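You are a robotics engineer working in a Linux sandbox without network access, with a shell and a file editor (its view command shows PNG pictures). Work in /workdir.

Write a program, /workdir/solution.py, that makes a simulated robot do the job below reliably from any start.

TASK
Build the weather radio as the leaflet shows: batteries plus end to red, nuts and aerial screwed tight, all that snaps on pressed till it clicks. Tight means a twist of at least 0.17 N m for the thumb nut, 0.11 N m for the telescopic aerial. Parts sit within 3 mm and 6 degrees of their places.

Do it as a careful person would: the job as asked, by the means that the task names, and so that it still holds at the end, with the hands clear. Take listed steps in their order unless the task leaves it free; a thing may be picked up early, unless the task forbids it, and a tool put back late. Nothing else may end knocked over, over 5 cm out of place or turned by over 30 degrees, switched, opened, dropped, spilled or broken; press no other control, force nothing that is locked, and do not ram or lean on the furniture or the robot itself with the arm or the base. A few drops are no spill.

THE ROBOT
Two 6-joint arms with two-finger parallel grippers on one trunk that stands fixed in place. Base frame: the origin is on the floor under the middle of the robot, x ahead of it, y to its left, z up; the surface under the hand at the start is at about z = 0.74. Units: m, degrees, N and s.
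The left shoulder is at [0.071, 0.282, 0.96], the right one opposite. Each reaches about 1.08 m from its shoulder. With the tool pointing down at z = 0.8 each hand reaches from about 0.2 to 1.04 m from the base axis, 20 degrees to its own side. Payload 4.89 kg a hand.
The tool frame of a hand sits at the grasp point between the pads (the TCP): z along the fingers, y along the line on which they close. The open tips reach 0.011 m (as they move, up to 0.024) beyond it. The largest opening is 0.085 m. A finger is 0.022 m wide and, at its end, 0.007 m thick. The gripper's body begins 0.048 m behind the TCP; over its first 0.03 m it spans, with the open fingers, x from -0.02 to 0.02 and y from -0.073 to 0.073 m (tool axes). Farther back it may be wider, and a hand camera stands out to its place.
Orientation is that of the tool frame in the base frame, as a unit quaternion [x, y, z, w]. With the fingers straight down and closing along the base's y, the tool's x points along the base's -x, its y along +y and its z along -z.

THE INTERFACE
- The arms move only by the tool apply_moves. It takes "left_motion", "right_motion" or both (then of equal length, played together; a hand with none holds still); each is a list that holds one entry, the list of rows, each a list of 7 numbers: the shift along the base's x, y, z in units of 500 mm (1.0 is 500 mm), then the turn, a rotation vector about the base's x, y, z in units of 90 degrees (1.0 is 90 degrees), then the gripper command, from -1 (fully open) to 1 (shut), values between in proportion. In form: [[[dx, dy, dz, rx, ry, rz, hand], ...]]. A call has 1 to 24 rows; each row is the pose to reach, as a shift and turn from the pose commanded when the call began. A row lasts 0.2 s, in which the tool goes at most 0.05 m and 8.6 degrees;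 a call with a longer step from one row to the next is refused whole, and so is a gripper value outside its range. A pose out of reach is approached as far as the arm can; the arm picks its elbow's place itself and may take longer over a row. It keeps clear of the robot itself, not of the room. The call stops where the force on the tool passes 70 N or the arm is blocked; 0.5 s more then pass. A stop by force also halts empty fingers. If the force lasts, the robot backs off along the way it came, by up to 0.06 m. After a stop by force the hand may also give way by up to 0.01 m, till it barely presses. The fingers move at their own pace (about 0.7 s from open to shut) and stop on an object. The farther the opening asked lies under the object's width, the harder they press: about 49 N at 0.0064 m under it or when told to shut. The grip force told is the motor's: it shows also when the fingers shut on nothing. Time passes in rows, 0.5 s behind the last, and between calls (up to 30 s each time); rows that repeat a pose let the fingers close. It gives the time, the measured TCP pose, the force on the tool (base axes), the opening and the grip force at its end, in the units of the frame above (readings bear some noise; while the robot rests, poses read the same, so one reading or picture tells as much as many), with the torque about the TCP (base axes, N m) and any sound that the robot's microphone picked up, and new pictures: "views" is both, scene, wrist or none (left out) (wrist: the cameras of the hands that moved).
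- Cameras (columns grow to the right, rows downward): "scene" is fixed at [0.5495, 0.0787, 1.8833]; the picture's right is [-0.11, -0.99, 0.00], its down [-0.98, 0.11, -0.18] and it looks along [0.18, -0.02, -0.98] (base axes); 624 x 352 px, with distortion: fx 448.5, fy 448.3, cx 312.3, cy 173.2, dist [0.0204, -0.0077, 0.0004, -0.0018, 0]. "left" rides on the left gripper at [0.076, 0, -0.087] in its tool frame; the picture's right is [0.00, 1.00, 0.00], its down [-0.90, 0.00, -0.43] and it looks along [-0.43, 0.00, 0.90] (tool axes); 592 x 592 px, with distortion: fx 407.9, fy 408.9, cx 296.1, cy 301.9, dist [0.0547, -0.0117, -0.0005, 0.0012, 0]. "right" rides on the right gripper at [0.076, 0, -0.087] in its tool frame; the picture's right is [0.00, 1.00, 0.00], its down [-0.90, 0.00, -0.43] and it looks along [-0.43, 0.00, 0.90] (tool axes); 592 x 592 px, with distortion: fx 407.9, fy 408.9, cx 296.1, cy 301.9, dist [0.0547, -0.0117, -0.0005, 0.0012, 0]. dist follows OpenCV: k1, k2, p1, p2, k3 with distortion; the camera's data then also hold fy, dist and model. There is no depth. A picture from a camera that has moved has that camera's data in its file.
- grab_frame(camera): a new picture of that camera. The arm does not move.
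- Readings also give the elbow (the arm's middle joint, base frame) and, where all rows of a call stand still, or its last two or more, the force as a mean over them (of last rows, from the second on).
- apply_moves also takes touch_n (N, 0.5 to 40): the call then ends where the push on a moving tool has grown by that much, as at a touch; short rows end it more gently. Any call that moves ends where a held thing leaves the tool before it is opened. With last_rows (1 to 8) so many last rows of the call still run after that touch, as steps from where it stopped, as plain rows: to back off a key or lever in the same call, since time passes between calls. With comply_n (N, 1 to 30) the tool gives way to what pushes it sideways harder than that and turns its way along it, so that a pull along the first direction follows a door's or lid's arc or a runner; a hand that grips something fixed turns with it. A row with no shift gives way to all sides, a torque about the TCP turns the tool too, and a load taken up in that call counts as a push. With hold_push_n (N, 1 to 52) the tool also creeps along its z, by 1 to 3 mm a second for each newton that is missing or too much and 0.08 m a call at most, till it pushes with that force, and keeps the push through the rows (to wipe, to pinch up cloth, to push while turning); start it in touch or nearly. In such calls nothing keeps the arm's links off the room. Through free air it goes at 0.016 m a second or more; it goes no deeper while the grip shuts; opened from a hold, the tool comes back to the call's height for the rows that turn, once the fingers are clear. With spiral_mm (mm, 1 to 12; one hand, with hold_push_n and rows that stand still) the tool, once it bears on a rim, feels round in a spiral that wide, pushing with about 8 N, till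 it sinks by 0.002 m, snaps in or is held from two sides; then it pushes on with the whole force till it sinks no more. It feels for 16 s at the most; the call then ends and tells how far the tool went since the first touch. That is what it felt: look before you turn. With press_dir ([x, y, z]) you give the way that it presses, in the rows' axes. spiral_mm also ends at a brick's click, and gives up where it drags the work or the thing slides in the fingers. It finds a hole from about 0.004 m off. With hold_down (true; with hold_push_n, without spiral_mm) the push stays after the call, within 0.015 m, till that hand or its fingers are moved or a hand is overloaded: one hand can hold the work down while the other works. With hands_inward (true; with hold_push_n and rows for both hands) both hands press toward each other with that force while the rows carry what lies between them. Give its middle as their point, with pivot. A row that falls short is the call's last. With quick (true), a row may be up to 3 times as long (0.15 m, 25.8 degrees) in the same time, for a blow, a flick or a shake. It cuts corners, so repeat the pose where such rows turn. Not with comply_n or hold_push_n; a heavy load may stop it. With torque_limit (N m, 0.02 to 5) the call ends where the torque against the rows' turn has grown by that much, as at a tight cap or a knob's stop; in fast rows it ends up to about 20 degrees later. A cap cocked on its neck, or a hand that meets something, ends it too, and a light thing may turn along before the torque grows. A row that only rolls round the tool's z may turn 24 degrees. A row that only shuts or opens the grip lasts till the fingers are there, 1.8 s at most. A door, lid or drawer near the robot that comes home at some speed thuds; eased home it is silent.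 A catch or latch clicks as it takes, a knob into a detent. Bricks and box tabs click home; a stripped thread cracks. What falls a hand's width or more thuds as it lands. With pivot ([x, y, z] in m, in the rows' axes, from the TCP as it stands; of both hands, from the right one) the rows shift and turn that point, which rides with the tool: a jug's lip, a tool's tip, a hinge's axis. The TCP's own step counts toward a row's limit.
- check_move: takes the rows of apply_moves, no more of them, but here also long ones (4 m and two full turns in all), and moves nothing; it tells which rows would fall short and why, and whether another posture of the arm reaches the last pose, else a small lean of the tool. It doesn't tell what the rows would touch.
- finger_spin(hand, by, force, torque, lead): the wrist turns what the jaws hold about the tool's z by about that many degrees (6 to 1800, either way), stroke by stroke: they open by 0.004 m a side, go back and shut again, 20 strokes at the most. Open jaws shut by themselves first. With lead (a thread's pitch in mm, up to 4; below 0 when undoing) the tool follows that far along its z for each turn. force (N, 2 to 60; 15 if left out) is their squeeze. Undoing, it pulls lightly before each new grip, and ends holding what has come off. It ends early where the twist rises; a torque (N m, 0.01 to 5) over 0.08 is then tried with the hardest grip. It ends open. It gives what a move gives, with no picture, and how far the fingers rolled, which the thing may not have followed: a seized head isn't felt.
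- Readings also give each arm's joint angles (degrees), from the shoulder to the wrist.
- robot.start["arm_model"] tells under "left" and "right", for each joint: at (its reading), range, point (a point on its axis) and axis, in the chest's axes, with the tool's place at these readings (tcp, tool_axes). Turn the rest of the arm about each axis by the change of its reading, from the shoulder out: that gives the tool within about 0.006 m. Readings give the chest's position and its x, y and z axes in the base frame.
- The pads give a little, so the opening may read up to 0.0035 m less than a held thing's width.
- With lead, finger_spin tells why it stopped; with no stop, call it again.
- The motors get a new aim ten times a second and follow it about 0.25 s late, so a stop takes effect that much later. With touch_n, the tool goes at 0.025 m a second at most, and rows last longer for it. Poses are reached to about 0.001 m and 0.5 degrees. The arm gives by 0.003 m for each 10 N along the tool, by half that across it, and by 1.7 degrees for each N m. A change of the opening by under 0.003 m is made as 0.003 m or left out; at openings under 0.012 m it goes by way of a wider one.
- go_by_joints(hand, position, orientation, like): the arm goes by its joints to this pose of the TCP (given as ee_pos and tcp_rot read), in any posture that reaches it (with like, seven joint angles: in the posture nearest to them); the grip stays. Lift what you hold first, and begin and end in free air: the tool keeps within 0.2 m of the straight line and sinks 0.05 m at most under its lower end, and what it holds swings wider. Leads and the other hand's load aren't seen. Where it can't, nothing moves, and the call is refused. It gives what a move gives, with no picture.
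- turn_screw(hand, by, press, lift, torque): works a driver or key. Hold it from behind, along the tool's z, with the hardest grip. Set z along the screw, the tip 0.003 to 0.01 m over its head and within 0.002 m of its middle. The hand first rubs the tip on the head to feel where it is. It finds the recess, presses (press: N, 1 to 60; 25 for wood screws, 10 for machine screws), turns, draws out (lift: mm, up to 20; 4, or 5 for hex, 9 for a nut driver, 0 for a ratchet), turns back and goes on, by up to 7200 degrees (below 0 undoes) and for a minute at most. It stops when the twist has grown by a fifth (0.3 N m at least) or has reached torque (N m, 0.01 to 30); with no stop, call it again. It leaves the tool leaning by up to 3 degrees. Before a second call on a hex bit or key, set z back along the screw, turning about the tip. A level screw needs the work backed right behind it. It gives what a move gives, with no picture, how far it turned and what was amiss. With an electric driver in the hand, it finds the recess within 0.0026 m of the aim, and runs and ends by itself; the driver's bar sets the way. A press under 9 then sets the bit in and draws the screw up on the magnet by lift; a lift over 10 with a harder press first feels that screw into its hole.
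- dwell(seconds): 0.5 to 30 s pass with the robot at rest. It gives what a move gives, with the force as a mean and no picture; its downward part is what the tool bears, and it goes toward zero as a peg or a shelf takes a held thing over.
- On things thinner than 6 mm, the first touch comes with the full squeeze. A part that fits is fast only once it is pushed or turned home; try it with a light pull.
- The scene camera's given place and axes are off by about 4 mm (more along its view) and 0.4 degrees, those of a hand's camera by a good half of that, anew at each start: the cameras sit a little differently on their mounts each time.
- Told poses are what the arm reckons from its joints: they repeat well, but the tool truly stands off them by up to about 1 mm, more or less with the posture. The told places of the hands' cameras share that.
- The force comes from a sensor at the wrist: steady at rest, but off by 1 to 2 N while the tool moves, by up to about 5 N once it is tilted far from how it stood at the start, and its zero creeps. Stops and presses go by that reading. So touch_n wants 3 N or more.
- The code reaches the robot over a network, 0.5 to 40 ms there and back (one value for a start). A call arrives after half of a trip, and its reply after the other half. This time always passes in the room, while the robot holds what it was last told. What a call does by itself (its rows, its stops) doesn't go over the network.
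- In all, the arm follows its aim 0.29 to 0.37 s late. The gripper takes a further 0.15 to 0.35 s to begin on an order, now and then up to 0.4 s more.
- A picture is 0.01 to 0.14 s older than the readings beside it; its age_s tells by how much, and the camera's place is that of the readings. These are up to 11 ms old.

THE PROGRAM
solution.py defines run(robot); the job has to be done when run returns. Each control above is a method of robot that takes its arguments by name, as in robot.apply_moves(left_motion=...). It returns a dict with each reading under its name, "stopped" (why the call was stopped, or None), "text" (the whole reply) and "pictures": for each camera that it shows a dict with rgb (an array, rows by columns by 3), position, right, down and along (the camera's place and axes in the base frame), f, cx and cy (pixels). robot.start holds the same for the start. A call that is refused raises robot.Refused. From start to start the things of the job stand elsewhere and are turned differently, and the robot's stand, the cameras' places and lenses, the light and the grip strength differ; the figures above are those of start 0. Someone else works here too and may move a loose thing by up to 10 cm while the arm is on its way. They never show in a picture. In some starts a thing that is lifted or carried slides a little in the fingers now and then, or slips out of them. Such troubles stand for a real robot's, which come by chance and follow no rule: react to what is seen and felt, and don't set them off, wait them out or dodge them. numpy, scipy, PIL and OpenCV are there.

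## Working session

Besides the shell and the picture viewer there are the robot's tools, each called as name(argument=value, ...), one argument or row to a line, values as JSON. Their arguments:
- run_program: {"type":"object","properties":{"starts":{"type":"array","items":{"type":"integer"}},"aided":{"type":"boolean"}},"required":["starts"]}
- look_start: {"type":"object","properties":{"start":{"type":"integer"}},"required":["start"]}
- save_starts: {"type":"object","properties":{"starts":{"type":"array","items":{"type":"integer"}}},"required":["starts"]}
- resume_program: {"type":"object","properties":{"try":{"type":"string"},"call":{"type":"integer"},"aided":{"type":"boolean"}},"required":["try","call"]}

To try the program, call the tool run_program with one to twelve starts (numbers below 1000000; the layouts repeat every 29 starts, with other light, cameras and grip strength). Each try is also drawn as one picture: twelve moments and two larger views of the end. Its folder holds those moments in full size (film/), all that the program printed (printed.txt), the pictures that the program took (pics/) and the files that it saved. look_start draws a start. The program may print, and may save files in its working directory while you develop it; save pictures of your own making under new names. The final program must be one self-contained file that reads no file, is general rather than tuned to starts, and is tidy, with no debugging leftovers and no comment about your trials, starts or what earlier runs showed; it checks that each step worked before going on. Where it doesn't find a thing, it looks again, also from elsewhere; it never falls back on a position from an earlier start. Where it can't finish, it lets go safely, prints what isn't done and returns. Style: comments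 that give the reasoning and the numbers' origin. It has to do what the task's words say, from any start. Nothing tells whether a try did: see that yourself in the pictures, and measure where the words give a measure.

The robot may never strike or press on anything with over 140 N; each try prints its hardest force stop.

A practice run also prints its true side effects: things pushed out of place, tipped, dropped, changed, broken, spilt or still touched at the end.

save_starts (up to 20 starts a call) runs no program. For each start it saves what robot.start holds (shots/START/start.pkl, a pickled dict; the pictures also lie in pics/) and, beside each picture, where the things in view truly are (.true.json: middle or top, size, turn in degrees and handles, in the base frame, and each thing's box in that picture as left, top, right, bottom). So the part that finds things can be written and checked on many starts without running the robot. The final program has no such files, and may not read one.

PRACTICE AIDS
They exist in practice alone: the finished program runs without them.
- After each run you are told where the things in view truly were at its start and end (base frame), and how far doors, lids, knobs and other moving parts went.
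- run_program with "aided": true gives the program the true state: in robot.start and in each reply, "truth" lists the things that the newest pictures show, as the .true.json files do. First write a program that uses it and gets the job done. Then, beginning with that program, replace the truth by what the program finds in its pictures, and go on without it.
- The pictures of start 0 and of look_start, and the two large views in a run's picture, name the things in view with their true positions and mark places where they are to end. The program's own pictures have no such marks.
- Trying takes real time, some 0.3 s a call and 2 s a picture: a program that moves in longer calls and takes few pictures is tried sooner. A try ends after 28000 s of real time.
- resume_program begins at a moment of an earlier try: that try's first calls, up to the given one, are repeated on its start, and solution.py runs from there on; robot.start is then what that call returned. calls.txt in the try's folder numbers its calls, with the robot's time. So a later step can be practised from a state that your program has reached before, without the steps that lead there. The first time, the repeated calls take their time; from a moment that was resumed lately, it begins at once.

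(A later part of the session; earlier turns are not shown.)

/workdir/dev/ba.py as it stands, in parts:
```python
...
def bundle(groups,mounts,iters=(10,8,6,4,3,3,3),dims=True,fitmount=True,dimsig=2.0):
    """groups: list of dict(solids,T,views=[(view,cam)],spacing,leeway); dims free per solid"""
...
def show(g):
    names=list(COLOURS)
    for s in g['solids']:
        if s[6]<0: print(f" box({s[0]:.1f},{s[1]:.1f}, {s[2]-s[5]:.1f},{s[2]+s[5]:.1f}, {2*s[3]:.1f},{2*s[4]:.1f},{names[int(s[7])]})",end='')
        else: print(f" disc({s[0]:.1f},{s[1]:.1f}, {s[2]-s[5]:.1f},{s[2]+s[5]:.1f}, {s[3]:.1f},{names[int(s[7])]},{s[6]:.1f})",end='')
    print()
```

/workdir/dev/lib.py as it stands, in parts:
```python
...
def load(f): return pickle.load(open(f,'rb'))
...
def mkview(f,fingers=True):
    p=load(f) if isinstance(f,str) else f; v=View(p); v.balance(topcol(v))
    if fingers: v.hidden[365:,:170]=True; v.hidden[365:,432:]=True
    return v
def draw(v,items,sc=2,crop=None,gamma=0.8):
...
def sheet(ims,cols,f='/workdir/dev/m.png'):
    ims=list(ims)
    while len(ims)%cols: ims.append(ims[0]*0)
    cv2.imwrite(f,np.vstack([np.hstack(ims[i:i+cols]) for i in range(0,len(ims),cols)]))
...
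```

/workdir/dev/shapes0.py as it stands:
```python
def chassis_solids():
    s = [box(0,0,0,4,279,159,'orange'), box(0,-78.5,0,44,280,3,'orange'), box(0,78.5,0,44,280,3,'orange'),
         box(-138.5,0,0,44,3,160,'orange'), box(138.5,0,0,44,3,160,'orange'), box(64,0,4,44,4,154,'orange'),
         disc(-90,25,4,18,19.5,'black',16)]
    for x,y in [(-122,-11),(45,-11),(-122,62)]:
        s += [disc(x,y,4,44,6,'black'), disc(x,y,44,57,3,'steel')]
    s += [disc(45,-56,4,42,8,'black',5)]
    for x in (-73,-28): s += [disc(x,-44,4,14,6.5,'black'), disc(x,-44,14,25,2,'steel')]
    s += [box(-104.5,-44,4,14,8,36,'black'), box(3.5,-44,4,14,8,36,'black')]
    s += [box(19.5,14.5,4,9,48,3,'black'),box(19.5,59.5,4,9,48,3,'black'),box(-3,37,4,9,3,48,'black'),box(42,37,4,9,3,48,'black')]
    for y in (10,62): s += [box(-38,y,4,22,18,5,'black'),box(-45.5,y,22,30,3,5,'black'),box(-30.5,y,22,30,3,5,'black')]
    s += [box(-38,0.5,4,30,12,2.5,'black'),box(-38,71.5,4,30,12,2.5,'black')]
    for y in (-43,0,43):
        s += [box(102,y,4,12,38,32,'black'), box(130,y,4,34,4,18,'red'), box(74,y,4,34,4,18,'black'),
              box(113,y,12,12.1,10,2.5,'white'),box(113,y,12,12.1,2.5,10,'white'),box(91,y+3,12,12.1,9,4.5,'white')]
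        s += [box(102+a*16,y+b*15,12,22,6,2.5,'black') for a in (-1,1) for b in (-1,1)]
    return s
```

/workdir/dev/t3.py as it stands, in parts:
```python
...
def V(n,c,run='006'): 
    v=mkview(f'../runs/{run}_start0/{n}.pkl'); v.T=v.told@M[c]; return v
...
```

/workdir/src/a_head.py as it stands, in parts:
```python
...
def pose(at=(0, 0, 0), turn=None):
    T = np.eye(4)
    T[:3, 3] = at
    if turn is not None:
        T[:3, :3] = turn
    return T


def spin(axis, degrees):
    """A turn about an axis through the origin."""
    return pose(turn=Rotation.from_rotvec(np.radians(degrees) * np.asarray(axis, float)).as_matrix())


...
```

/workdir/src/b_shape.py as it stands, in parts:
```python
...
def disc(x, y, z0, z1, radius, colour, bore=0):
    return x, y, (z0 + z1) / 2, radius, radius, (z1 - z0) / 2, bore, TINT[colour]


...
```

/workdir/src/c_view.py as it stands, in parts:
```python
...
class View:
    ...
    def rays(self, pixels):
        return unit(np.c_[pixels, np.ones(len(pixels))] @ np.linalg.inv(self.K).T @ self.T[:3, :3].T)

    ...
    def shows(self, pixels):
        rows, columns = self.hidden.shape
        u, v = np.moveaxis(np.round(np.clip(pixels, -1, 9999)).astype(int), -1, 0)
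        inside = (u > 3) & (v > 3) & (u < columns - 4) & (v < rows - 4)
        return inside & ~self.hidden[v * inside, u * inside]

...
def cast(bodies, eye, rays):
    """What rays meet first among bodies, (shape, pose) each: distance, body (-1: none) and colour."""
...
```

View /workdir/dev/m.png

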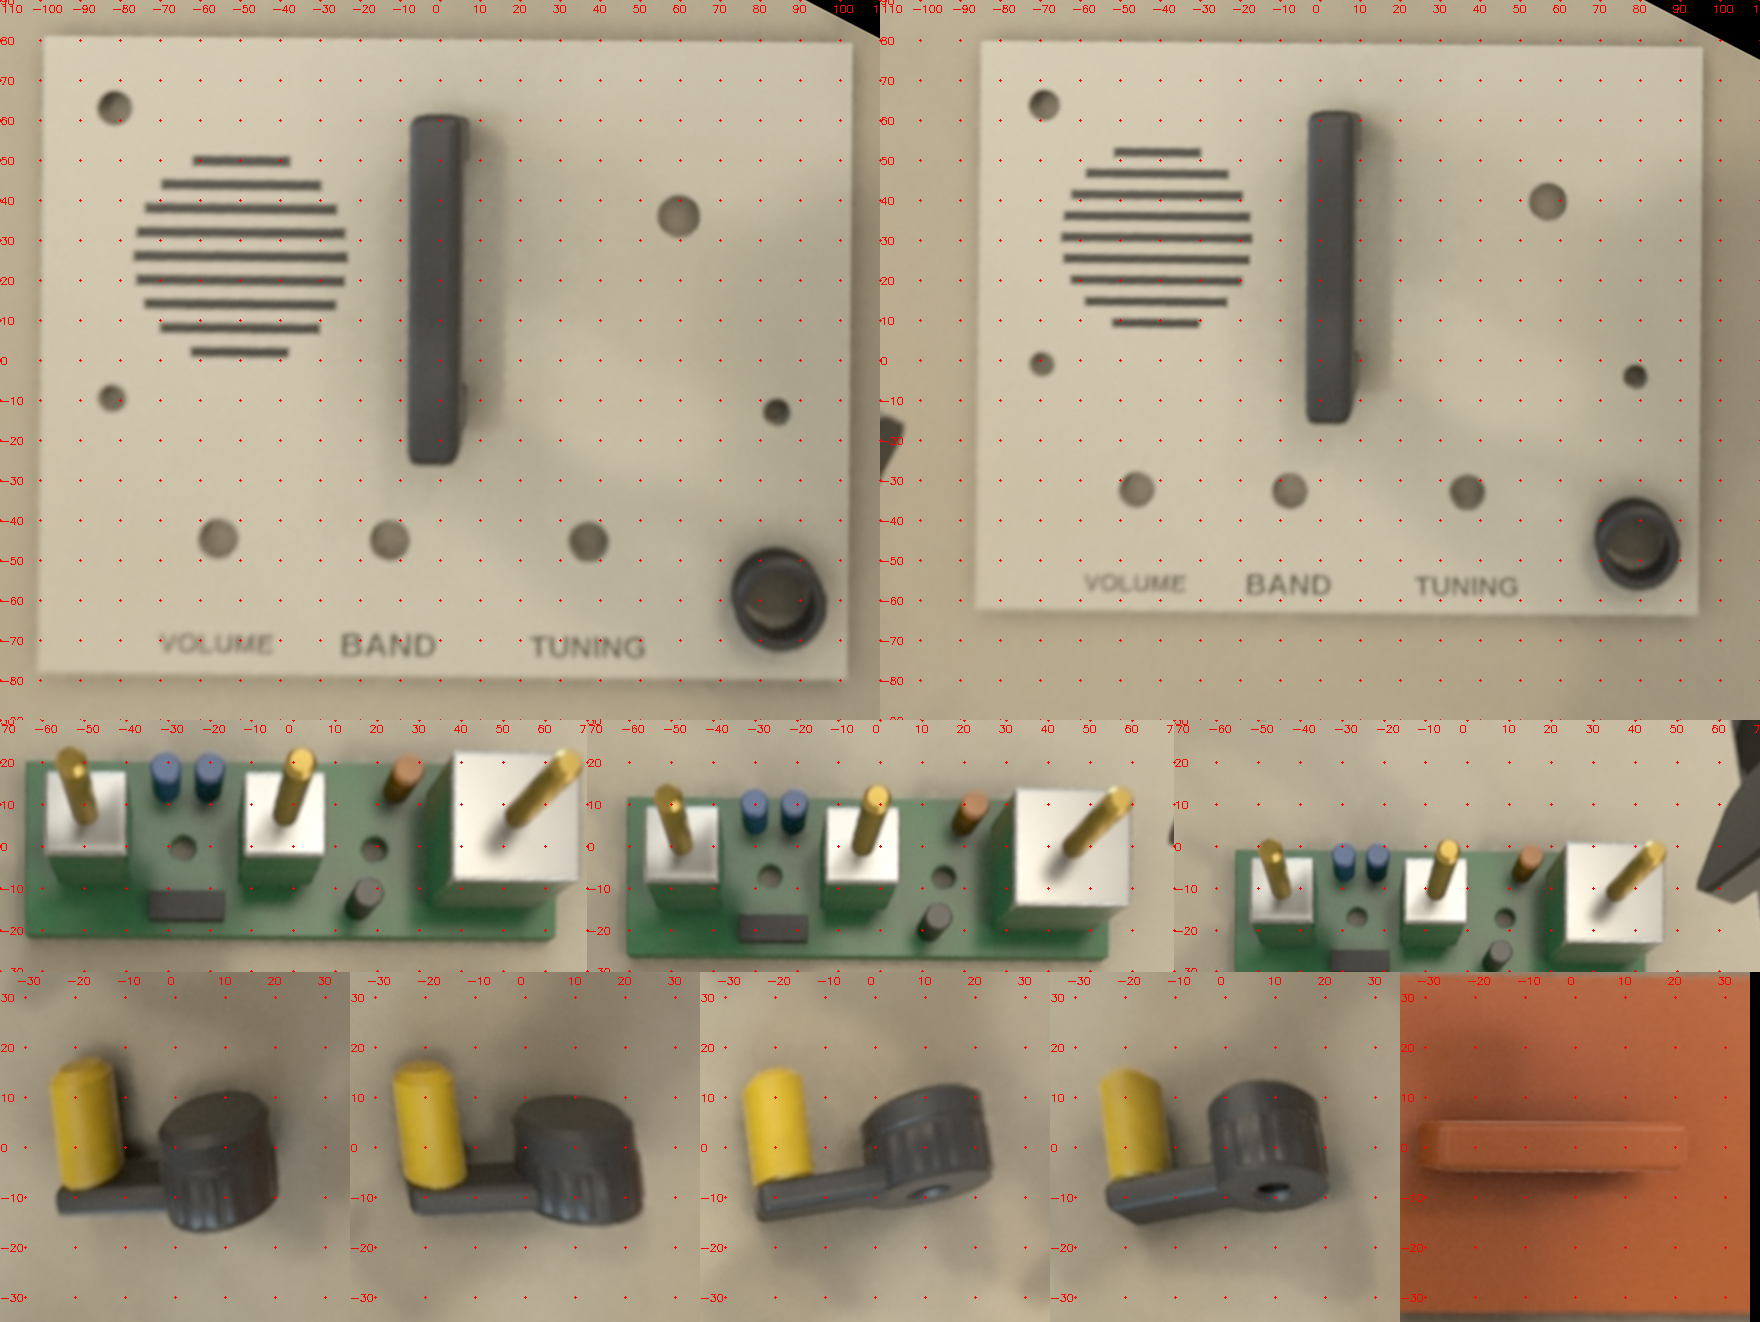

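```bash
cd /workdir/dev; cat > t4.py <<'E'
from ba import *
from t3 import V,M
exec(open('shapes0.py').read())
def P(x,y,yw): return pose([x,y,.74])@spin(Z,yw)
def lying(x,y,yw,r,mid): return pose([x,y,.74+r*MM])@spin(Z,yw)@spin(Y,90)@pose([0,0,-mid*MM])
def vs(n,c): return [(V(os.path.basename(f)[:-4],c),c) for f in sorted(glob.glob(f'../runs/006_start0/{n}_*.pkl'))]
panel=[box(-38.5,0,0,4,203,160,'cream'),box(-34,22,18,28,12,78,'black'),box(-34,56,4,18,11,10,'black'),box(-34,-12,4,18,11,10,'black'),disc(45,-58,4,12,11,'black',8),disc(45,-58,4,4.1,8,'hole')]
panel+=[disc(x,y,4,4.1,r,'hole') for x,y,r in [(-122,62,4),(-122,-10,3.5),(45,-13,3.5),(20,36,5),(-95,-46,5),(-52,-46,5),(-2,-46,5)]]
panel+=[box(-90,25+6*k,4,4.1,2*np.sqrt(27**2-(6*k)**2),2.2,'black') for k in range(-4,5)]
board=[box(0,0,0,4,128,42,'green'),box(-47,0,4,20,18,18,'steel'),box(-4,0,4,20,18,18,'steel'),box(46,0,4,20,28,28,'steel')]+[disc(x,0,20,41,2.8,'brass') for x in (-47,-4,46)]+[disc(x,13,4,14,3.3,'blue') for x in (-30,-20)]+[disc(24,13,4,14,3.3,'copper'),disc(16,-13,4,14,3,'black'),box(-25,-14,4,6,18,7,'black')]
FREE=[.01,.01,.003,.1,.1,.1]
G=[dict(name='panel',solids=panel,T=P(.875,.357,72)@pose([.0395,0,0]),views=vs('panel',0),floor=4.1,spacing=2),
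 dict(name='board',solids=board,T=P(.684,.426,171),views=vs('board',0),floor=4.1),
 dict(name='crank',solids=[disc(0,0,0,17,11,'black'),box(18,0,0,4.5,30,12,'black'),disc(28,0,4.5,26.5,5.5,'yellow')],T=pose([.651,.168,.751])@spin(Z,186)@spin(Y,10)@spin(X,90),views=vs('crank',0),leeway=FREE),
 dict(name='cap',solids=[disc(0,0,0,24,15,'red'),disc(0,0,24,28,12.5,'red')],T=P(.727,.232,0),views=vs('cap',0)),
 dict(name='tknob',solids=[disc(0,0,0,16.5,17,'teal')],T=P(.612,.112,0),views=vs('tknob',0)),
 dict(name='nut',solids=[disc(0,0,0,15.5,12.5,'brass')],T=P(.616,-.004,0),views=vs('nut',0)),
 dict(name='knob',solids=[disc(0,0,0,16.5,11,'black')],T=P(.95,.171,0),views=[(V(n,0),0) for n in ('chA_0','chA_90','panel_-45','chB_90')]),
 dict(name='spk',solids=[disc(0,0,0,15,15,'black'),disc(0,0,15,22,20,'steel'),disc(0,0,22,32,27,'steel'),disc(0,0,32,32.2,24,'black')],T=P(.684,.011,0),views=vs('spk',0)),
 dict(name='dyn',solids=[box(0,0,0,20,40,40,'blue'),disc(0,0,20,33,16,'steel'),disc(0,0,33,53,3,'steel')],T=P(.741,-.285,19),views=vs('dyn',1)+vs('bulb',1)+vs('rod',1)),
 dict(name='rod',solids=[disc(0,0,-33,33,5,'black'),disc(0,0,-16,16,8,'copper')],T=lying(.714,-.365,44,8,0),views=vs('rod',1),floor=-99),
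 dict(name='bat',solids=[disc(0,0,-25,-24,12.8,'steel'),disc(0,0,-24,13,13,'purple'),disc(0,0,13,23.5,13,'white'),disc(0,0,23.5,25,3.5,'steel')],T=lying(.884,-.364,33,13,0),views=vs('bat',1),floor=-24.5),
 dict(name='lid',solids=[box(0,0,0,9,75,160,'orange'),box(0,0,9,24,10,50,'orange')],T=P(.945,-.215,0),views=vs('lid',1)+vs('chC',1)+vs('dyn',1)),
 dict(name='bulb',solids=[disc(0,0,0,12,4.5,'steel'),disc(0,0,12,27,7,'white'),disc(0,0,27,31,5,'white')],T=pose([.634,-.2905,.7455])@spin(Z,-28)@spin(Y,85),views=vs('bulb',1)+vs('dyn',1)+vs('rod',1),leeway=FREE),
]
bundle(G,M,(16,12,8,6),dims=False,fitmount=False)
bundle(G,M,(8,6,4,3,3,3),dimsig=1.0,fitmount=False)
for g in G: print(g['name'],np.round(g['T'][:3,:3],2).tolist() if 'leeway' in g else ''); show(g)
pickle.dump([(g['name'],g['solids'],g['T']) for g in G],open('G0.pkl','wb'))
ims=[draw(g['views'][k][0],[(g['shape'],g['T'])],2 if g['name'] not in('panel','lid','board') else 1,180) for g in G for k in (0,1)]
sheet(ims[1:],5)
names=list(COLOURS)
for g in G:
    acc={}
    for v,c in g['views']:
        px=np.mgrid[4:588:2,4:588:2].reshape(2,-1).T.astype(float); px=px[v.shows(px)]
        d,b,t=cast([(g['shape'],g['T'])],v.eye,v.rays(px))
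        for k in set(t[b>=0]): acc.setdefault(names[k],[]).append(np.median(v.colour[px[t==k,1].astype(int),px[t==k,0].astype(int)],0))
    print(g['name'],{k:np.round(np.median(x,0),2).tolist() for k,x in acc.items()})
E
python3 t4.py 2>&1 | sed 's/0000000[0-9]*//g; s/9999999[0-9]*//g'
```

```text
/workdir/dev/ba.py:25: RuntimeWarning: invalid value encountered in scalar divide
  H+=J.T@(J*w[:,None]); b+=J.T@(w*off); res.append(np.sqrt((w*off**2).sum()/w.sum()))
rms [1.29 1.47 1.09 0.79 1.31 1.32 1.05 1.19 1.11 1.   1.   1.05 1.67 2.33
 1.74 1.52 1.6  1.45 0.95 1.5  1.55 0.93 0.87 1.02 1.24 1.44 2.41 0.98
 1.77 1.5  1.66 2.56 1.53 1.63 1.91 1.17 2.1  0.98 3.59 3.57 1.66 1.29
 1.2  1.52 1.81 1.81 1.41]
mount [-0.93 -0.92 -1.36] [ 0.15 -0.06  0.48]
mount [ 1.4  -2.37  2.6 ] [ 0.1  -0.2   0.25]
panel [0.8876 0.3938 0.7398] 71.51
board [0.6843 0.4257 0.7399] 170.64
crank [0.6499 0.1674 0.749 ] -175.27
cap [0.7262 0.2325 0.74  ] 0.0
tknob [0.6126 0.1112 0.74  ] 0.0
nut [ 0.6168 -0.0048  0.74  ] 0.0
knob [0.949  0.1709 0.74  ] 0.0
spk [0.6848 0.0111 0.74  ] -0.0
dyn [ 0.7405 -0.2866  0.74  ] 18.58
rod [ 0.7133 -0.3658  0.748 ] -136.59
bat [ 0.8832 -0.3647  0.753 ] 32.4
lid [ 0.945  -0.2163  0.74  ] -0.26
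bulb [ 0.6326 -0.2915  0.7431] -27.79
rms [0.52 0.3  0.26 0.19 0.55 0.43 0.4  0.44 0.56 0.51 0.44 0.49 0.61 0.61
 0.47 0.47 0.51 0.54 0.48 1.1  0.61 0.2  0.16 0.63 0.62 0.68 0.94 0.53
 0.53 0.46 0.32 0.32 0.52 0.48 0.3  0.23 0.69 0.25 3.37 3.48 0.67 0.92
 0.96 0.94 0.94 0.82 0.41]
mount [-0.93 -0.92 -1.36] [ 0.15 -0.06  0.48]
mount [ 1.4  -2.37  2.6 ] [ 0.1  -0.2   0.25]
panel [0.8875 0.3933 0.7398] 71.47
board [0.6843 0.4256 0.7399] 170.73
crank [0.6503 0.1677 0.7493] -173.46
cap [0.7261 0.2322 0.74  ] 0.01
tknob [0.6127 0.1112 0.74  ] -0.0
nut [ 0.6168 -0.0046  0.74  ] 0.0
knob [0.9498 0.1709 0.74  ] -0.0
spk [0.6845 0.0109 0.74  ] -0.0
dyn [ 0.741  -0.2865  0.74  ] 18.55
rod [ 0.7139 -0.3658  0.748 ] -136.49
bat [ 0.8843 -0.3638  0.753 ] 32.02
lid [ 0.945  -0.2162  0.74  ] -0.25
bulb [ 0.6323 -0.2917  0.7447] -16.58
panel 
 box(-37.7,-0.0, 0.0,0.9, 205.1,161.4,cream) box(-37.3,22.3, 14.3,24.0, 10.9,79.2,black) box(-37.4,55.3, 4.0,17.9, 10.8,11.6,black) box(-37.3,-11.2, 4.0,17.9, 11.1,10.7,black) disc(46.2,-58.4, 4.0,6.7, 11.8,black,7.8) disc(46.0,-58.4, 3.4,3.5, 8.0,hole,0.0) disc(-121.8,62.4, 1.8,1.9, 4.3,hole,0.0) disc(-121.9,-11.0, 1.9,2.0, 3.4,hole,0.0) disc(46.2,-13.1, 1.7,1.8, 3.3,hole,0.0) disc(21.1,36.3, 1.2,1.3, 5.4,hole,0.0) disc(-94.7,-46.2, 1.6,1.7, 5.1,hole,0.0) disc(-51.4,-46.3, 1.4,1.5, 5.1,hole,0.0) disc(-1.1,-46.3, 1.4,1.5, 5.0,hole,0.0) box(-89.7,1.0, 1.6,1.7, 24.7,2.6,black) box(-89.7,7.1, 1.5,1.6, 40.3,2.6,black) box(-89.7,13.1, 1.5,1.6, 48.6,2.6,black) box(-89.7,19.2, 1.5,1.6, 52.8,2.6,black) box(-89.7,25.2, 1.5,1.6, 54.2,2.6,black) box(-89.7,31.2, 1.4,1.5, 52.9,2.6,black) box(-89.7,37.3, 1.5,1.6, 48.6,2.6,black) box(-89.7,43.3, 1.5,1.6, 40.4,2.6,black) box(-89.7,49.4, 1.6,1.7, 24.7,2.6,black)
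board 
 box(-0.1,-0.2, -0.0,0.9, 128.9,42.8,green) box(-47.5,-0.2, 4.0,19.0, 17.3,17.9,steel) box(-3.9,-0.2, 4.0,20.5, 16.4,16.6,steel) box(46.1,0.0, 4.0,19.4, 27.5,28.2,steel) disc(-47.3,-0.2, 19.6,38.5, 2.8,brass,0.0) disc(-4.0,-0.2, 19.5,38.8, 2.8,brass,0.0) disc(46.2,-0.4, 19.4,38.3, 2.8,brass,0.0) disc(-30.2,14.1, 4.0,11.9, 3.4,blue,0.0) disc(-20.1,14.2, 4.0,11.9, 3.4,blue,0.0) disc(25.0,14.0, 4.0,11.4, 3.5,copper,0.0) disc(15.9,-14.4, 4.0,11.6, 3.4,black,0.0) box(-25.2,-14.7, 3.5,3.6, 18.7,7.7,black)
crank [[-0.98, -0.14, -0.11], [-0.11, -0.02, 0.99], [-0.14, 0.99, 0.0]]
 disc(0.4,-0.0, 0.0,16.2, 10.9,black,0.0) box(18.0,-0.2, 0.0,5.9, 29.9,9.4,black) disc(27.7,0.2, 6.0,26.3, 5.7,yellow,0.0)
cap 
 disc(-0.1,-0.3, -0.0,20.2, 15.0,red,0.0) disc(0.1,0.3, 24.0,26.3, 11.2,red,0.0)
tknob 
 disc(0.0,0.0, -0.0,13.8, 16.9,teal,0.0)
nut 
 disc(0.0,0.0, -0.0,12.2, 12.6,brass,0.0)
knob 
 disc(0.0,-0.0, -0.0,13.9, 11.1,black,0.0)
spk 
 disc(0.0,0.0, 0.0,15.0, 15.0,black,0.0) disc(0.0,0.0, 15.0,22.0, 20.0,steel,0.0) disc(0.0,-0.1, 23.5,31.2, 27.0,steel,0.0) disc(-0.0,0.1, 31.3,31.4, 24.4,black,0.0)
dyn 
 box(-0.6,0.1, -0.0,17.9, 39.8,39.4,blue) disc(-0.1,0.1, 18.6,29.6, 16.9,steel,0.0) disc(0.7,-0.2, 33.0,50.3, 2.2,steel,0.0)
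rod 
 disc(2.4,-0.0, -33.0,32.9, 5.0,black,0.0) disc(2.1,0.0, -15.2,15.3, 7.5,copper,0.0)
bat 
 disc(1.1,-0.3, -25.1,-25.0, 12.4,steel,0.0) disc(1.4,-0.1, -25.1,11.8, 12.5,purple,0.0) disc(1.8,-0.0, 11.8,21.7, 12.9,white,0.0) disc(0.5,0.5, 23.4,23.8, 2.8,steel,0.0)
lid 
 box(-0.0,0.0, 0.0,6.9, 75.1,160.6,orange) box(0.0,0.0, 9.0,24.0, 10.0,50.0,orange)
bulb [[0.01, 0.5, 0.86], [-0.0, 0.86, -0.5], [-1.0, 0.0, 0.01]]
 disc(-0.3,-0.8, -0.0,12.8, 5.3,steel,0.0) disc(0.3,0.8, 11.5,28.6, 6.8,white,0.0) disc(-0.2,-0.1, 27.0,31.9, 4.1,white,0.0)
panel {'black': [0.3700000047683716, 0.38999998569488525, 0.44999998807907104], 'cream': [1.1399999856948853, 1.1799999475479126, 1.2400000095367432], 'hole': [0.5199999809265137, 0.5099999904632568, 0.5]}
board {'black': [0.25, 0.27000001072883606, 0.28999999165534973], 'steel': [0.7599999904632568, 0.8100000023841858, 0.8999999761581421], 'green': [0.23999999463558197, 0.47999998927116394, 0.36000001430511475], 'blue': [0.2800000011920929, 0.46000000834465027, 0.8399999737739563], 'brass': [0.6499999761581421, 0.5899999737739563, 0.3100000023841858], 'copper': [0.699999988079071, 0.5099999904632568, 0.25999999046325684]}
crank {'black': [0.33000001311302185, 0.3400000035762787, 0.3799999952316284], 'yellow': [1.2300000190734863, 1.0399999618530273, 0.27000001072883606]}
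cap {'red': [0.9399999976158142, 0.23000000417232513, 0.2199999988079071]}
tknob {'teal': [0.3700000047683716, 0.8100000023841858, 1.0]}
nut {'brass': [0.699999988079071, 0.5600000023841858, 0.17000000178813934]}
knob {'black': [0.30000001192092896, 0.3100000023841858, 0.3499999940395355]}
spk {'black': [0.27000001072883606, 0.2800000011920929, 0.3199999928474426], 'steel': [0.75, 0.800000011920929, 0.8799999952316284]}
dyn {'blue': [0.33000001311302185, 0.5299999713897705, 0.9100000262260437], 'steel': [0.800000011920929, 0.8399999737739563, 0.9300000071525574]}
rod {'black': [0.2800000011920929, 0.28999999165534973, 0.33000001311302185], 'copper': [0.6399999856948853, 0.33000001311302185, 0.11999999731779099]}
bat {'steel': [0.6399999856948853, 0.6200000047683716, 0.6399999856948853], 'white': [0.9200000166893005, 0.9800000190734863, 1.0800000429153442], 'purple': [0.4099999964237213, 0.3100000023841858, 0.6499999761581421]}
lid {'orange': [1.0800000429153442, 0.5099999904632568, 0.3100000023841858]}
bulb {'steel': [0.8799999952316284, 0.9399999976158142, 1.0499999523162842], 'white': [1.25, 1.3300000429153442, 1.4700000286102295]}
```

View /workdir/dev/m.png

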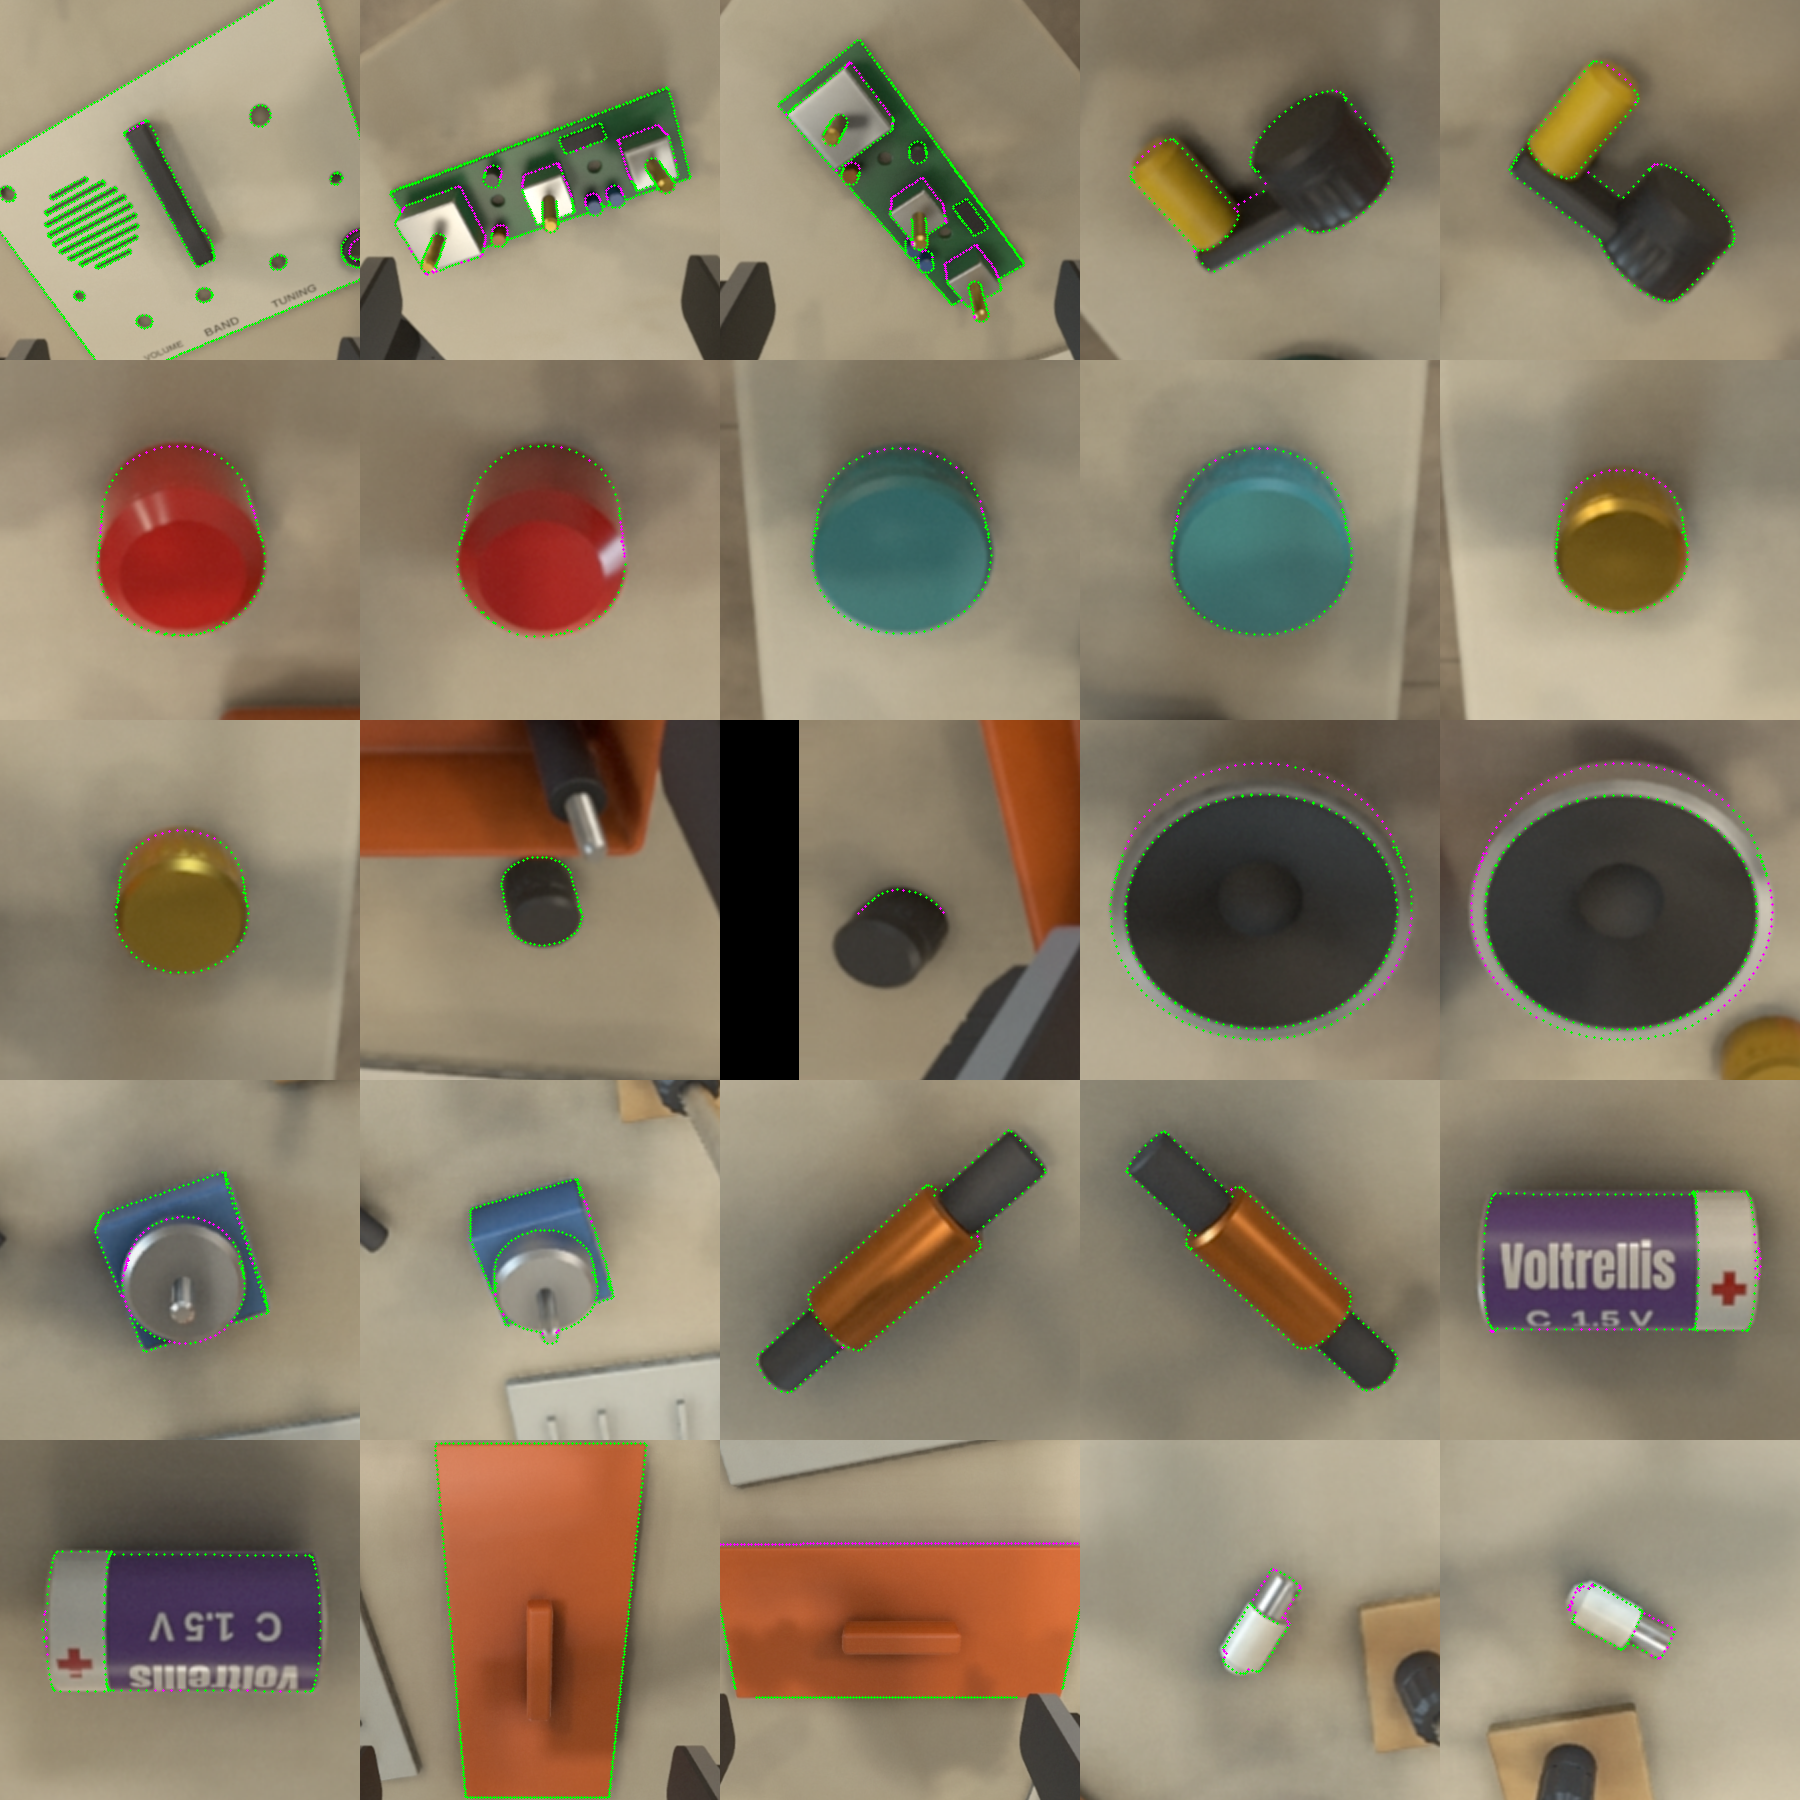

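```bash
cd /workdir/dev; python3 - <<'E'
s=open('t4.py').read()
a=s.index("bundle(G,M,(16"); 
s=s[:a]+'''
def chassis_solids():
    F=6
    s = [box(0,0,2,F,279,159,'orange'), box(0,-78.5,2,42,280,3,'orange'), box(0,78.5,2,42,280,3,'orange'),
         box(-138.5,0,2,42,3,160,'orange'), box(138.5,0,2,42,3,160,'orange'), box(64,0,F,42,4,154,'orange'),
         disc(-90,25,F,20,20,'black',16)]
    for x,y in [(-122,-11),(45,-13),(-122,62)]:
        s += [disc(x,y,F,42,7,'black'), disc(x,y,42,57,3,'steel')]
    s += [disc(45,-58,F,42,9,'black',5)]
    for x in (-74,-28): s += [disc(x,-46,F,18,8,'black'), disc(x,-46,18,27,2,'steel')]
    s += [box(-106,-46,F,18,6,36,'black'), box(10,-46,F,18,6,36,'black')]
    s += [box(20,13.5,F,12,49,3.5,'black'),box(20,58.5,F,12,49,3.5,'black'),box(-2.5,36,F,12,3.5,49,'black'),box(42.5,36,F,12,3.5,49,'black')]
    for y in (8,60): s += [box(-34.5,y,F,22,17,6,'black'),box(-41.5,y,22,30,2.5,6,'black'),box(-27.5,y,22,30,2.5,6,'black')]
    s += [box(-34.5,-1.5,F,29,10,2.5,'black'),box(-34.5,69.5,F,29,10,2.5,'black')]
    for y in (-43.5,0,43.5):
        s += [box(102,y,F,13.5,40,32,'black'), box(130,y,F,34.5,4,18,'red'), box(74,y,F,34.5,4,18,'black'),
              box(114,y+.6,13.5,13.6,10,2.5,'white'),box(114,y+.6,13.5,13.6,2.5,10,'white'),box(90,y+3.5,13.5,13.6,9,4.5,'white')]
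        s += [box(102+a*17,y+b*15,13.5,25,6,2.5,'black') for a in (-1,1) for b in (-1,1)]
    return s
fs=sorted(glob.glob('../runs/006_start0/ch*.pkl'))
ch=dict(name='ch',solids=chassis_solids(),T=pose([.815,.0445,.74])@spin(Z,-90),views=[(mkview(f),int('chC' in f)) for f in fs],spacing=2,floor=-1,fixed=[0],leeway=[.01,.01,.003,1e-5,1e-5,.1])
for g,(n,s,T) in zip(G,load('G0.pkl')): g['T']=T
G=[g for g in G if g['name'] not in ('bulb','lid')]
G[0]['fixed']=[0]+list(range(13,22)); G[1]['fixed']=[0]
for g in G:
    if g['name']=='rod': g['solids']=[disc(0,0,-33,33,5,'black'),disc(0,0,-15,15,7.8,'copper')]; g['fixed']=[0,1]
G=[ch]+G
bundle(G,M,(8,6,5,4),dims=False)
bundle(G,M,(4,3,3,3,3),dimsig=0.7)
pickle.dump(M,open('M1.pkl','wb'))
for g in G: print(g['name']); show(g)
'''
open('t5.py','w').write(s)
E
python3 t5.py 2>&1 | tail -38
```

```text
mount [-0.7  -0.7  -2.23] [-0.03 -0.13  0.43]
mount [ 0.95 -1.59  1.63] [ 0.08 -0.07  0.27]
ch [0.8156 0.0448 0.7399] -90.15
panel [0.8878 0.3939 0.7398] 71.49
board [0.6843 0.4258 0.7399] 170.74
crank [0.6503 0.1678 0.7509] -173.55
cap [0.7261 0.2321 0.74  ] 0.06
tknob [0.6127 0.1113 0.74  ] -0.0
nut [ 0.6168 -0.0046  0.74  ] 0.0
knob [0.9502 0.1709 0.74  ] -0.0
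spk [0.6846 0.0109 0.74  ] 0.0
dyn [ 0.7408 -0.2865  0.74  ] 18.84
rod [ 0.7138 -0.3659  0.748 ] -136.41
bat [ 0.8843 -0.3639  0.753 ] -147.44
ch
 box(0.0,0.0, 2.0,6.0, 279.0,159.0,orange) box(0.1,-78.9, 2.0,40.7, 278.9,2.7,orange) box(0.1,78.8, 2.0,41.1, 278.8,2.4,orange) box(-138.7,-0.0, 1.4,41.2, 3.0,156.4,orange) box(138.8,-0.0, 3.0,41.1, 3.6,155.1,orange) box(63.8,-0.0, 6.0,41.9, 4.1,154.0,orange) disc(-90.3,25.1, 5.6,20.2, 19.9,black,16.1) disc(-122.3,-11.0, 6.1,41.5, 6.8,black,0.0) disc(-122.3,-11.1, 42.3,56.0, 3.1,steel,0.0) disc(45.2,-13.0, 6.2,41.5, 6.9,black,0.0) disc(45.3,-13.0, 42.0,56.0, 3.0,steel,0.0) disc(-122.3,62.0, 6.2,41.6, 6.9,black,0.0) disc(-122.3,62.0, 42.3,56.5, 3.0,steel,0.0) disc(45.2,-58.1, 6.2,41.8, 8.9,black,5.0) disc(-74.3,-46.1, 6.0,17.3, 7.9,black,0.0) disc(-73.8,-46.0, 18.1,26.2, 1.9,steel,0.0) disc(-28.2,-46.1, 5.7,17.3, 7.8,black,0.0) disc(-28.1,-46.2, 18.5,26.2, 1.5,steel,0.0) box(-106.3,-46.1, 5.8,17.6, 5.6,35.7,black) box(10.1,-46.2, 5.6,17.3, 5.7,35.7,black) box(19.9,13.4, 6.9,11.8, 48.4,3.9,black) box(19.8,58.8, 6.6,12.2, 49.2,3.7,black) box(-2.7,36.2, 5.3,11.9, 3.7,49.1,black) box(42.9,36.1, 5.6,12.3, 3.3,48.8,black) box(-34.3,8.1, 5.7,21.2, 16.7,5.9,black) box(-41.4,8.0, 22.0,29.9, 2.6,5.5,black) box(-27.2,7.9, 22.0,30.3, 2.3,5.7,black) box(-34.3,60.2, 5.9,21.5, 16.6,5.6,black) box(-41.4,60.1, 22.0,30.0, 2.2,5.7,black) box(-27.2,60.0, 21.9,30.5, 2.3,5.5,black) box(-34.4,-1.5, 5.9,29.0, 9.5,2.6,black) box(-34.4,69.8, 5.7,29.4, 9.5,2.1,black) box(102.1,-43.2, 7.2,13.6, 39.9,31.4,black) box(130.0,-43.2, 5.8,34.4, 3.8,17.5,red) box(73.8,-43.1, 6.2,34.2, 4.4,17.5,black) box(114.1,-42.5, 13.9,14.0, 10.2,2.4,white) box(114.1,-42.5, 13.7,13.8, 2.4,10.4,white) box(89.9,-39.6, 13.9,14.0, 9.2,4.5,white) box(84.9,-58.1, 13.5,25.5, 5.1,2.1,black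) box(85.2,-28.6, 13.5,25.5, 5.7,2.8,black) box(119.1,-57.9, 13.4,25.5, 6.0,2.2,black) box(119.3,-28.4, 13.6,25.6, 5.2,2.8,black) box(101.8,0.1, 6.1,13.2, 40.3,32.0,black) box(130.1,-0.1, 5.8,34.4, 4.2,17.5,red) box(73.6,-0.1, 5.6,34.0, 4.0,17.6,black) box(114.2,0.7, 14.0,14.1, 10.3,2.4,white) box(114.2,0.7, 13.7,13.8, 2.4,10.4,white) box(90.0,3.5, 13.8,13.9, 9.1,4.5,white) box(84.5,-15.0, 13.5,25.3, 5.3,2.5,black) box(84.6,14.5, 13.5,25.4, 4.9,3.1,black) box(119.0,-14.8, 13.5,25.9, 5.1,2.5,black) box(119.2,15.2, 13.5,25.7, 5.4,2.1,black) box(101.8,43.3, 6.4,13.3, 40.4,31.6,black) box(130.3,43.1, 5.9,34.6, 4.4,17.6,red) box(73.3,43.1, 5.9,34.0, 4.2,17.6,black) box(114.3,43.8, 13.8,13.9, 10.3,2.4,white) box(114.3,43.8, 13.8,13.9, 2.4,10.5,white) box(90.2,46.7, 13.9,14.0, 9.1,4.4,white) box(84.8,28.2, 13.5,24.9, 6.1,2.1,black) box(85.0,57.9, 13.5,25.7, 5.9,2.6,black) box(119.0,28.5, 13.6,25.4, 5.2,3.1,black) box(119.2,58.0, 13.4,25.8, 5.8,2.4,black)
panel
 box(-38.5,-0.0, 0.0,4.0, 203.0,160.0,cream) box(-36.4,22.1, 17.2,26.4, 14.1,78.5,black) box(-34.4,56.4, 4.0,18.0, 11.8,10.7,black) box(-34.4,-12.0, 4.0,18.0, 12.3,10.1,black) disc(45.2,-58.2, 4.0,9.5, 11.5,black,8.7) disc(45.2,-58.2, 4.0,4.1, 8.7,hole,0.0) disc(-122.2,62.0, 3.9,4.0, 4.3,hole,0.0) disc(-122.2,-11.0, 3.9,4.0, 3.4,hole,0.0) disc(45.1,-13.0, 3.9,4.0, 3.3,hole,0.0) disc(20.0,36.1, 3.9,4.0, 5.3,hole,0.0) disc(-95.1,-46.1, 3.9,4.0, 5.0,hole,0.0) disc(-52.1,-46.1, 3.8,3.9, 5.1,hole,0.0) disc(-2.0,-46.1, 3.9,4.0, 5.0,hole,0.0) box(-90.0,1.0, 4.0,4.1, 24.7,2.2,black) box(-90.0,7.0, 4.0,4.1, 40.2,2.2,black) box(-90.0,13.0, 4.0,4.1, 48.4,2.2,black) box(-90.0,19.0, 4.0,4.1, 52.6,2.2,black) box(-90.0,25.0, 4.0,4.1, 54.0,2.2,black) box(-90.0,31.0, 4.0,4.1, 52.6,2.2,black) box(-90.0,37.0, 4.0,4.1, 48.4,2.2,black) box(-90.0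,43.0, 4.0,4.1, 40.2,2.2,black) box(-90.0,49.0, 4.0,4.1, 24.7,2.2,black)
board
 box(0.0,-0.0, 0.0,4.0, 128.0,42.0,green) box(-47.3,0.0, 4.0,20.7, 17.6,17.8,steel) box(-4.0,0.0, 4.0,21.5, 16.9,17.0,steel) box(46.0,-0.0, 4.0,20.7, 27.5,27.6,steel) disc(-47.1,0.0, 21.2,40.0, 2.8,brass,0.0) disc(-4.0,-0.0, 20.9,40.2, 2.8,brass,0.0) disc(46.0,-0.1, 21.0,39.9, 2.8,brass,0.0) disc(-30.0,14.2, 4.0,13.8, 3.3,blue,0.0) disc(-20.0,14.3, 4.0,13.8, 3.3,blue,0.0) disc(24.9,14.1, 4.0,13.4, 3.4,copper,0.0) disc(15.9,-14.1, 4.0,13.5, 3.3,black,0.0) box(-25.2,-14.5, 4.0,6.1, 18.1,7.0,black)
crank
 disc(0.4,-0.1, 0.0,16.1, 10.9,black,0.0) box(17.9,-0.2, 0.0,5.7, 29.9,9.8,black) disc(27.7,0.2, 5.9,26.3, 5.6,yellow,0.0)
cap
 disc(-0.1,-0.2, -0.0,21.9, 14.8,red,0.0) disc(0.1,0.2, 24.0,27.1, 11.7,red,0.0)
tknob
 disc(-0.0,-0.0, 0.0,15.5, 16.8,teal,0.0)
nut
 disc(0.0,0.0, 0.0,13.8, 12.5,brass,0.0)
knob
 disc(0.0,-0.0, 0.0,15.9, 10.8,black,0.0)
spk
 disc(0.0,0.0, 0.0,15.0, 15.0,black,0.0) disc(0.0,0.0, 15.0,22.0, 20.0,steel,0.0) disc(0.0,-0.0, 22.1,32.8, 27.0,steel,0.0) disc(-0.0,0.0, 32.7,32.8, 24.3,black,0.0)
dyn
 box(0.1,0.1, 0.0,19.5, 38.8,39.4,blue) disc(0.1,0.1, 20.1,31.1, 16.9,steel,0.0) disc(-0.1,-0.2, 33.0,51.9, 3.0,steel,0.0)
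rod
 disc(0.0,0.0, -33.0,33.0, 5.0,black,0.0) disc(0.0,-0.0, -15.0,15.0, 7.8,copper,0.0)
bat
 disc(-0.6,-0.1, -25.0,-24.9, 12.6,steel,0.0) disc(-0.4,0.0, -24.9,11.8, 12.5,purple,0.0) disc(-0.0,0.0, 11.8,21.6, 12.9,white,0.0) disc(0.1,0.1, 23.5,24.6, 3.3,steel,0.0)
```

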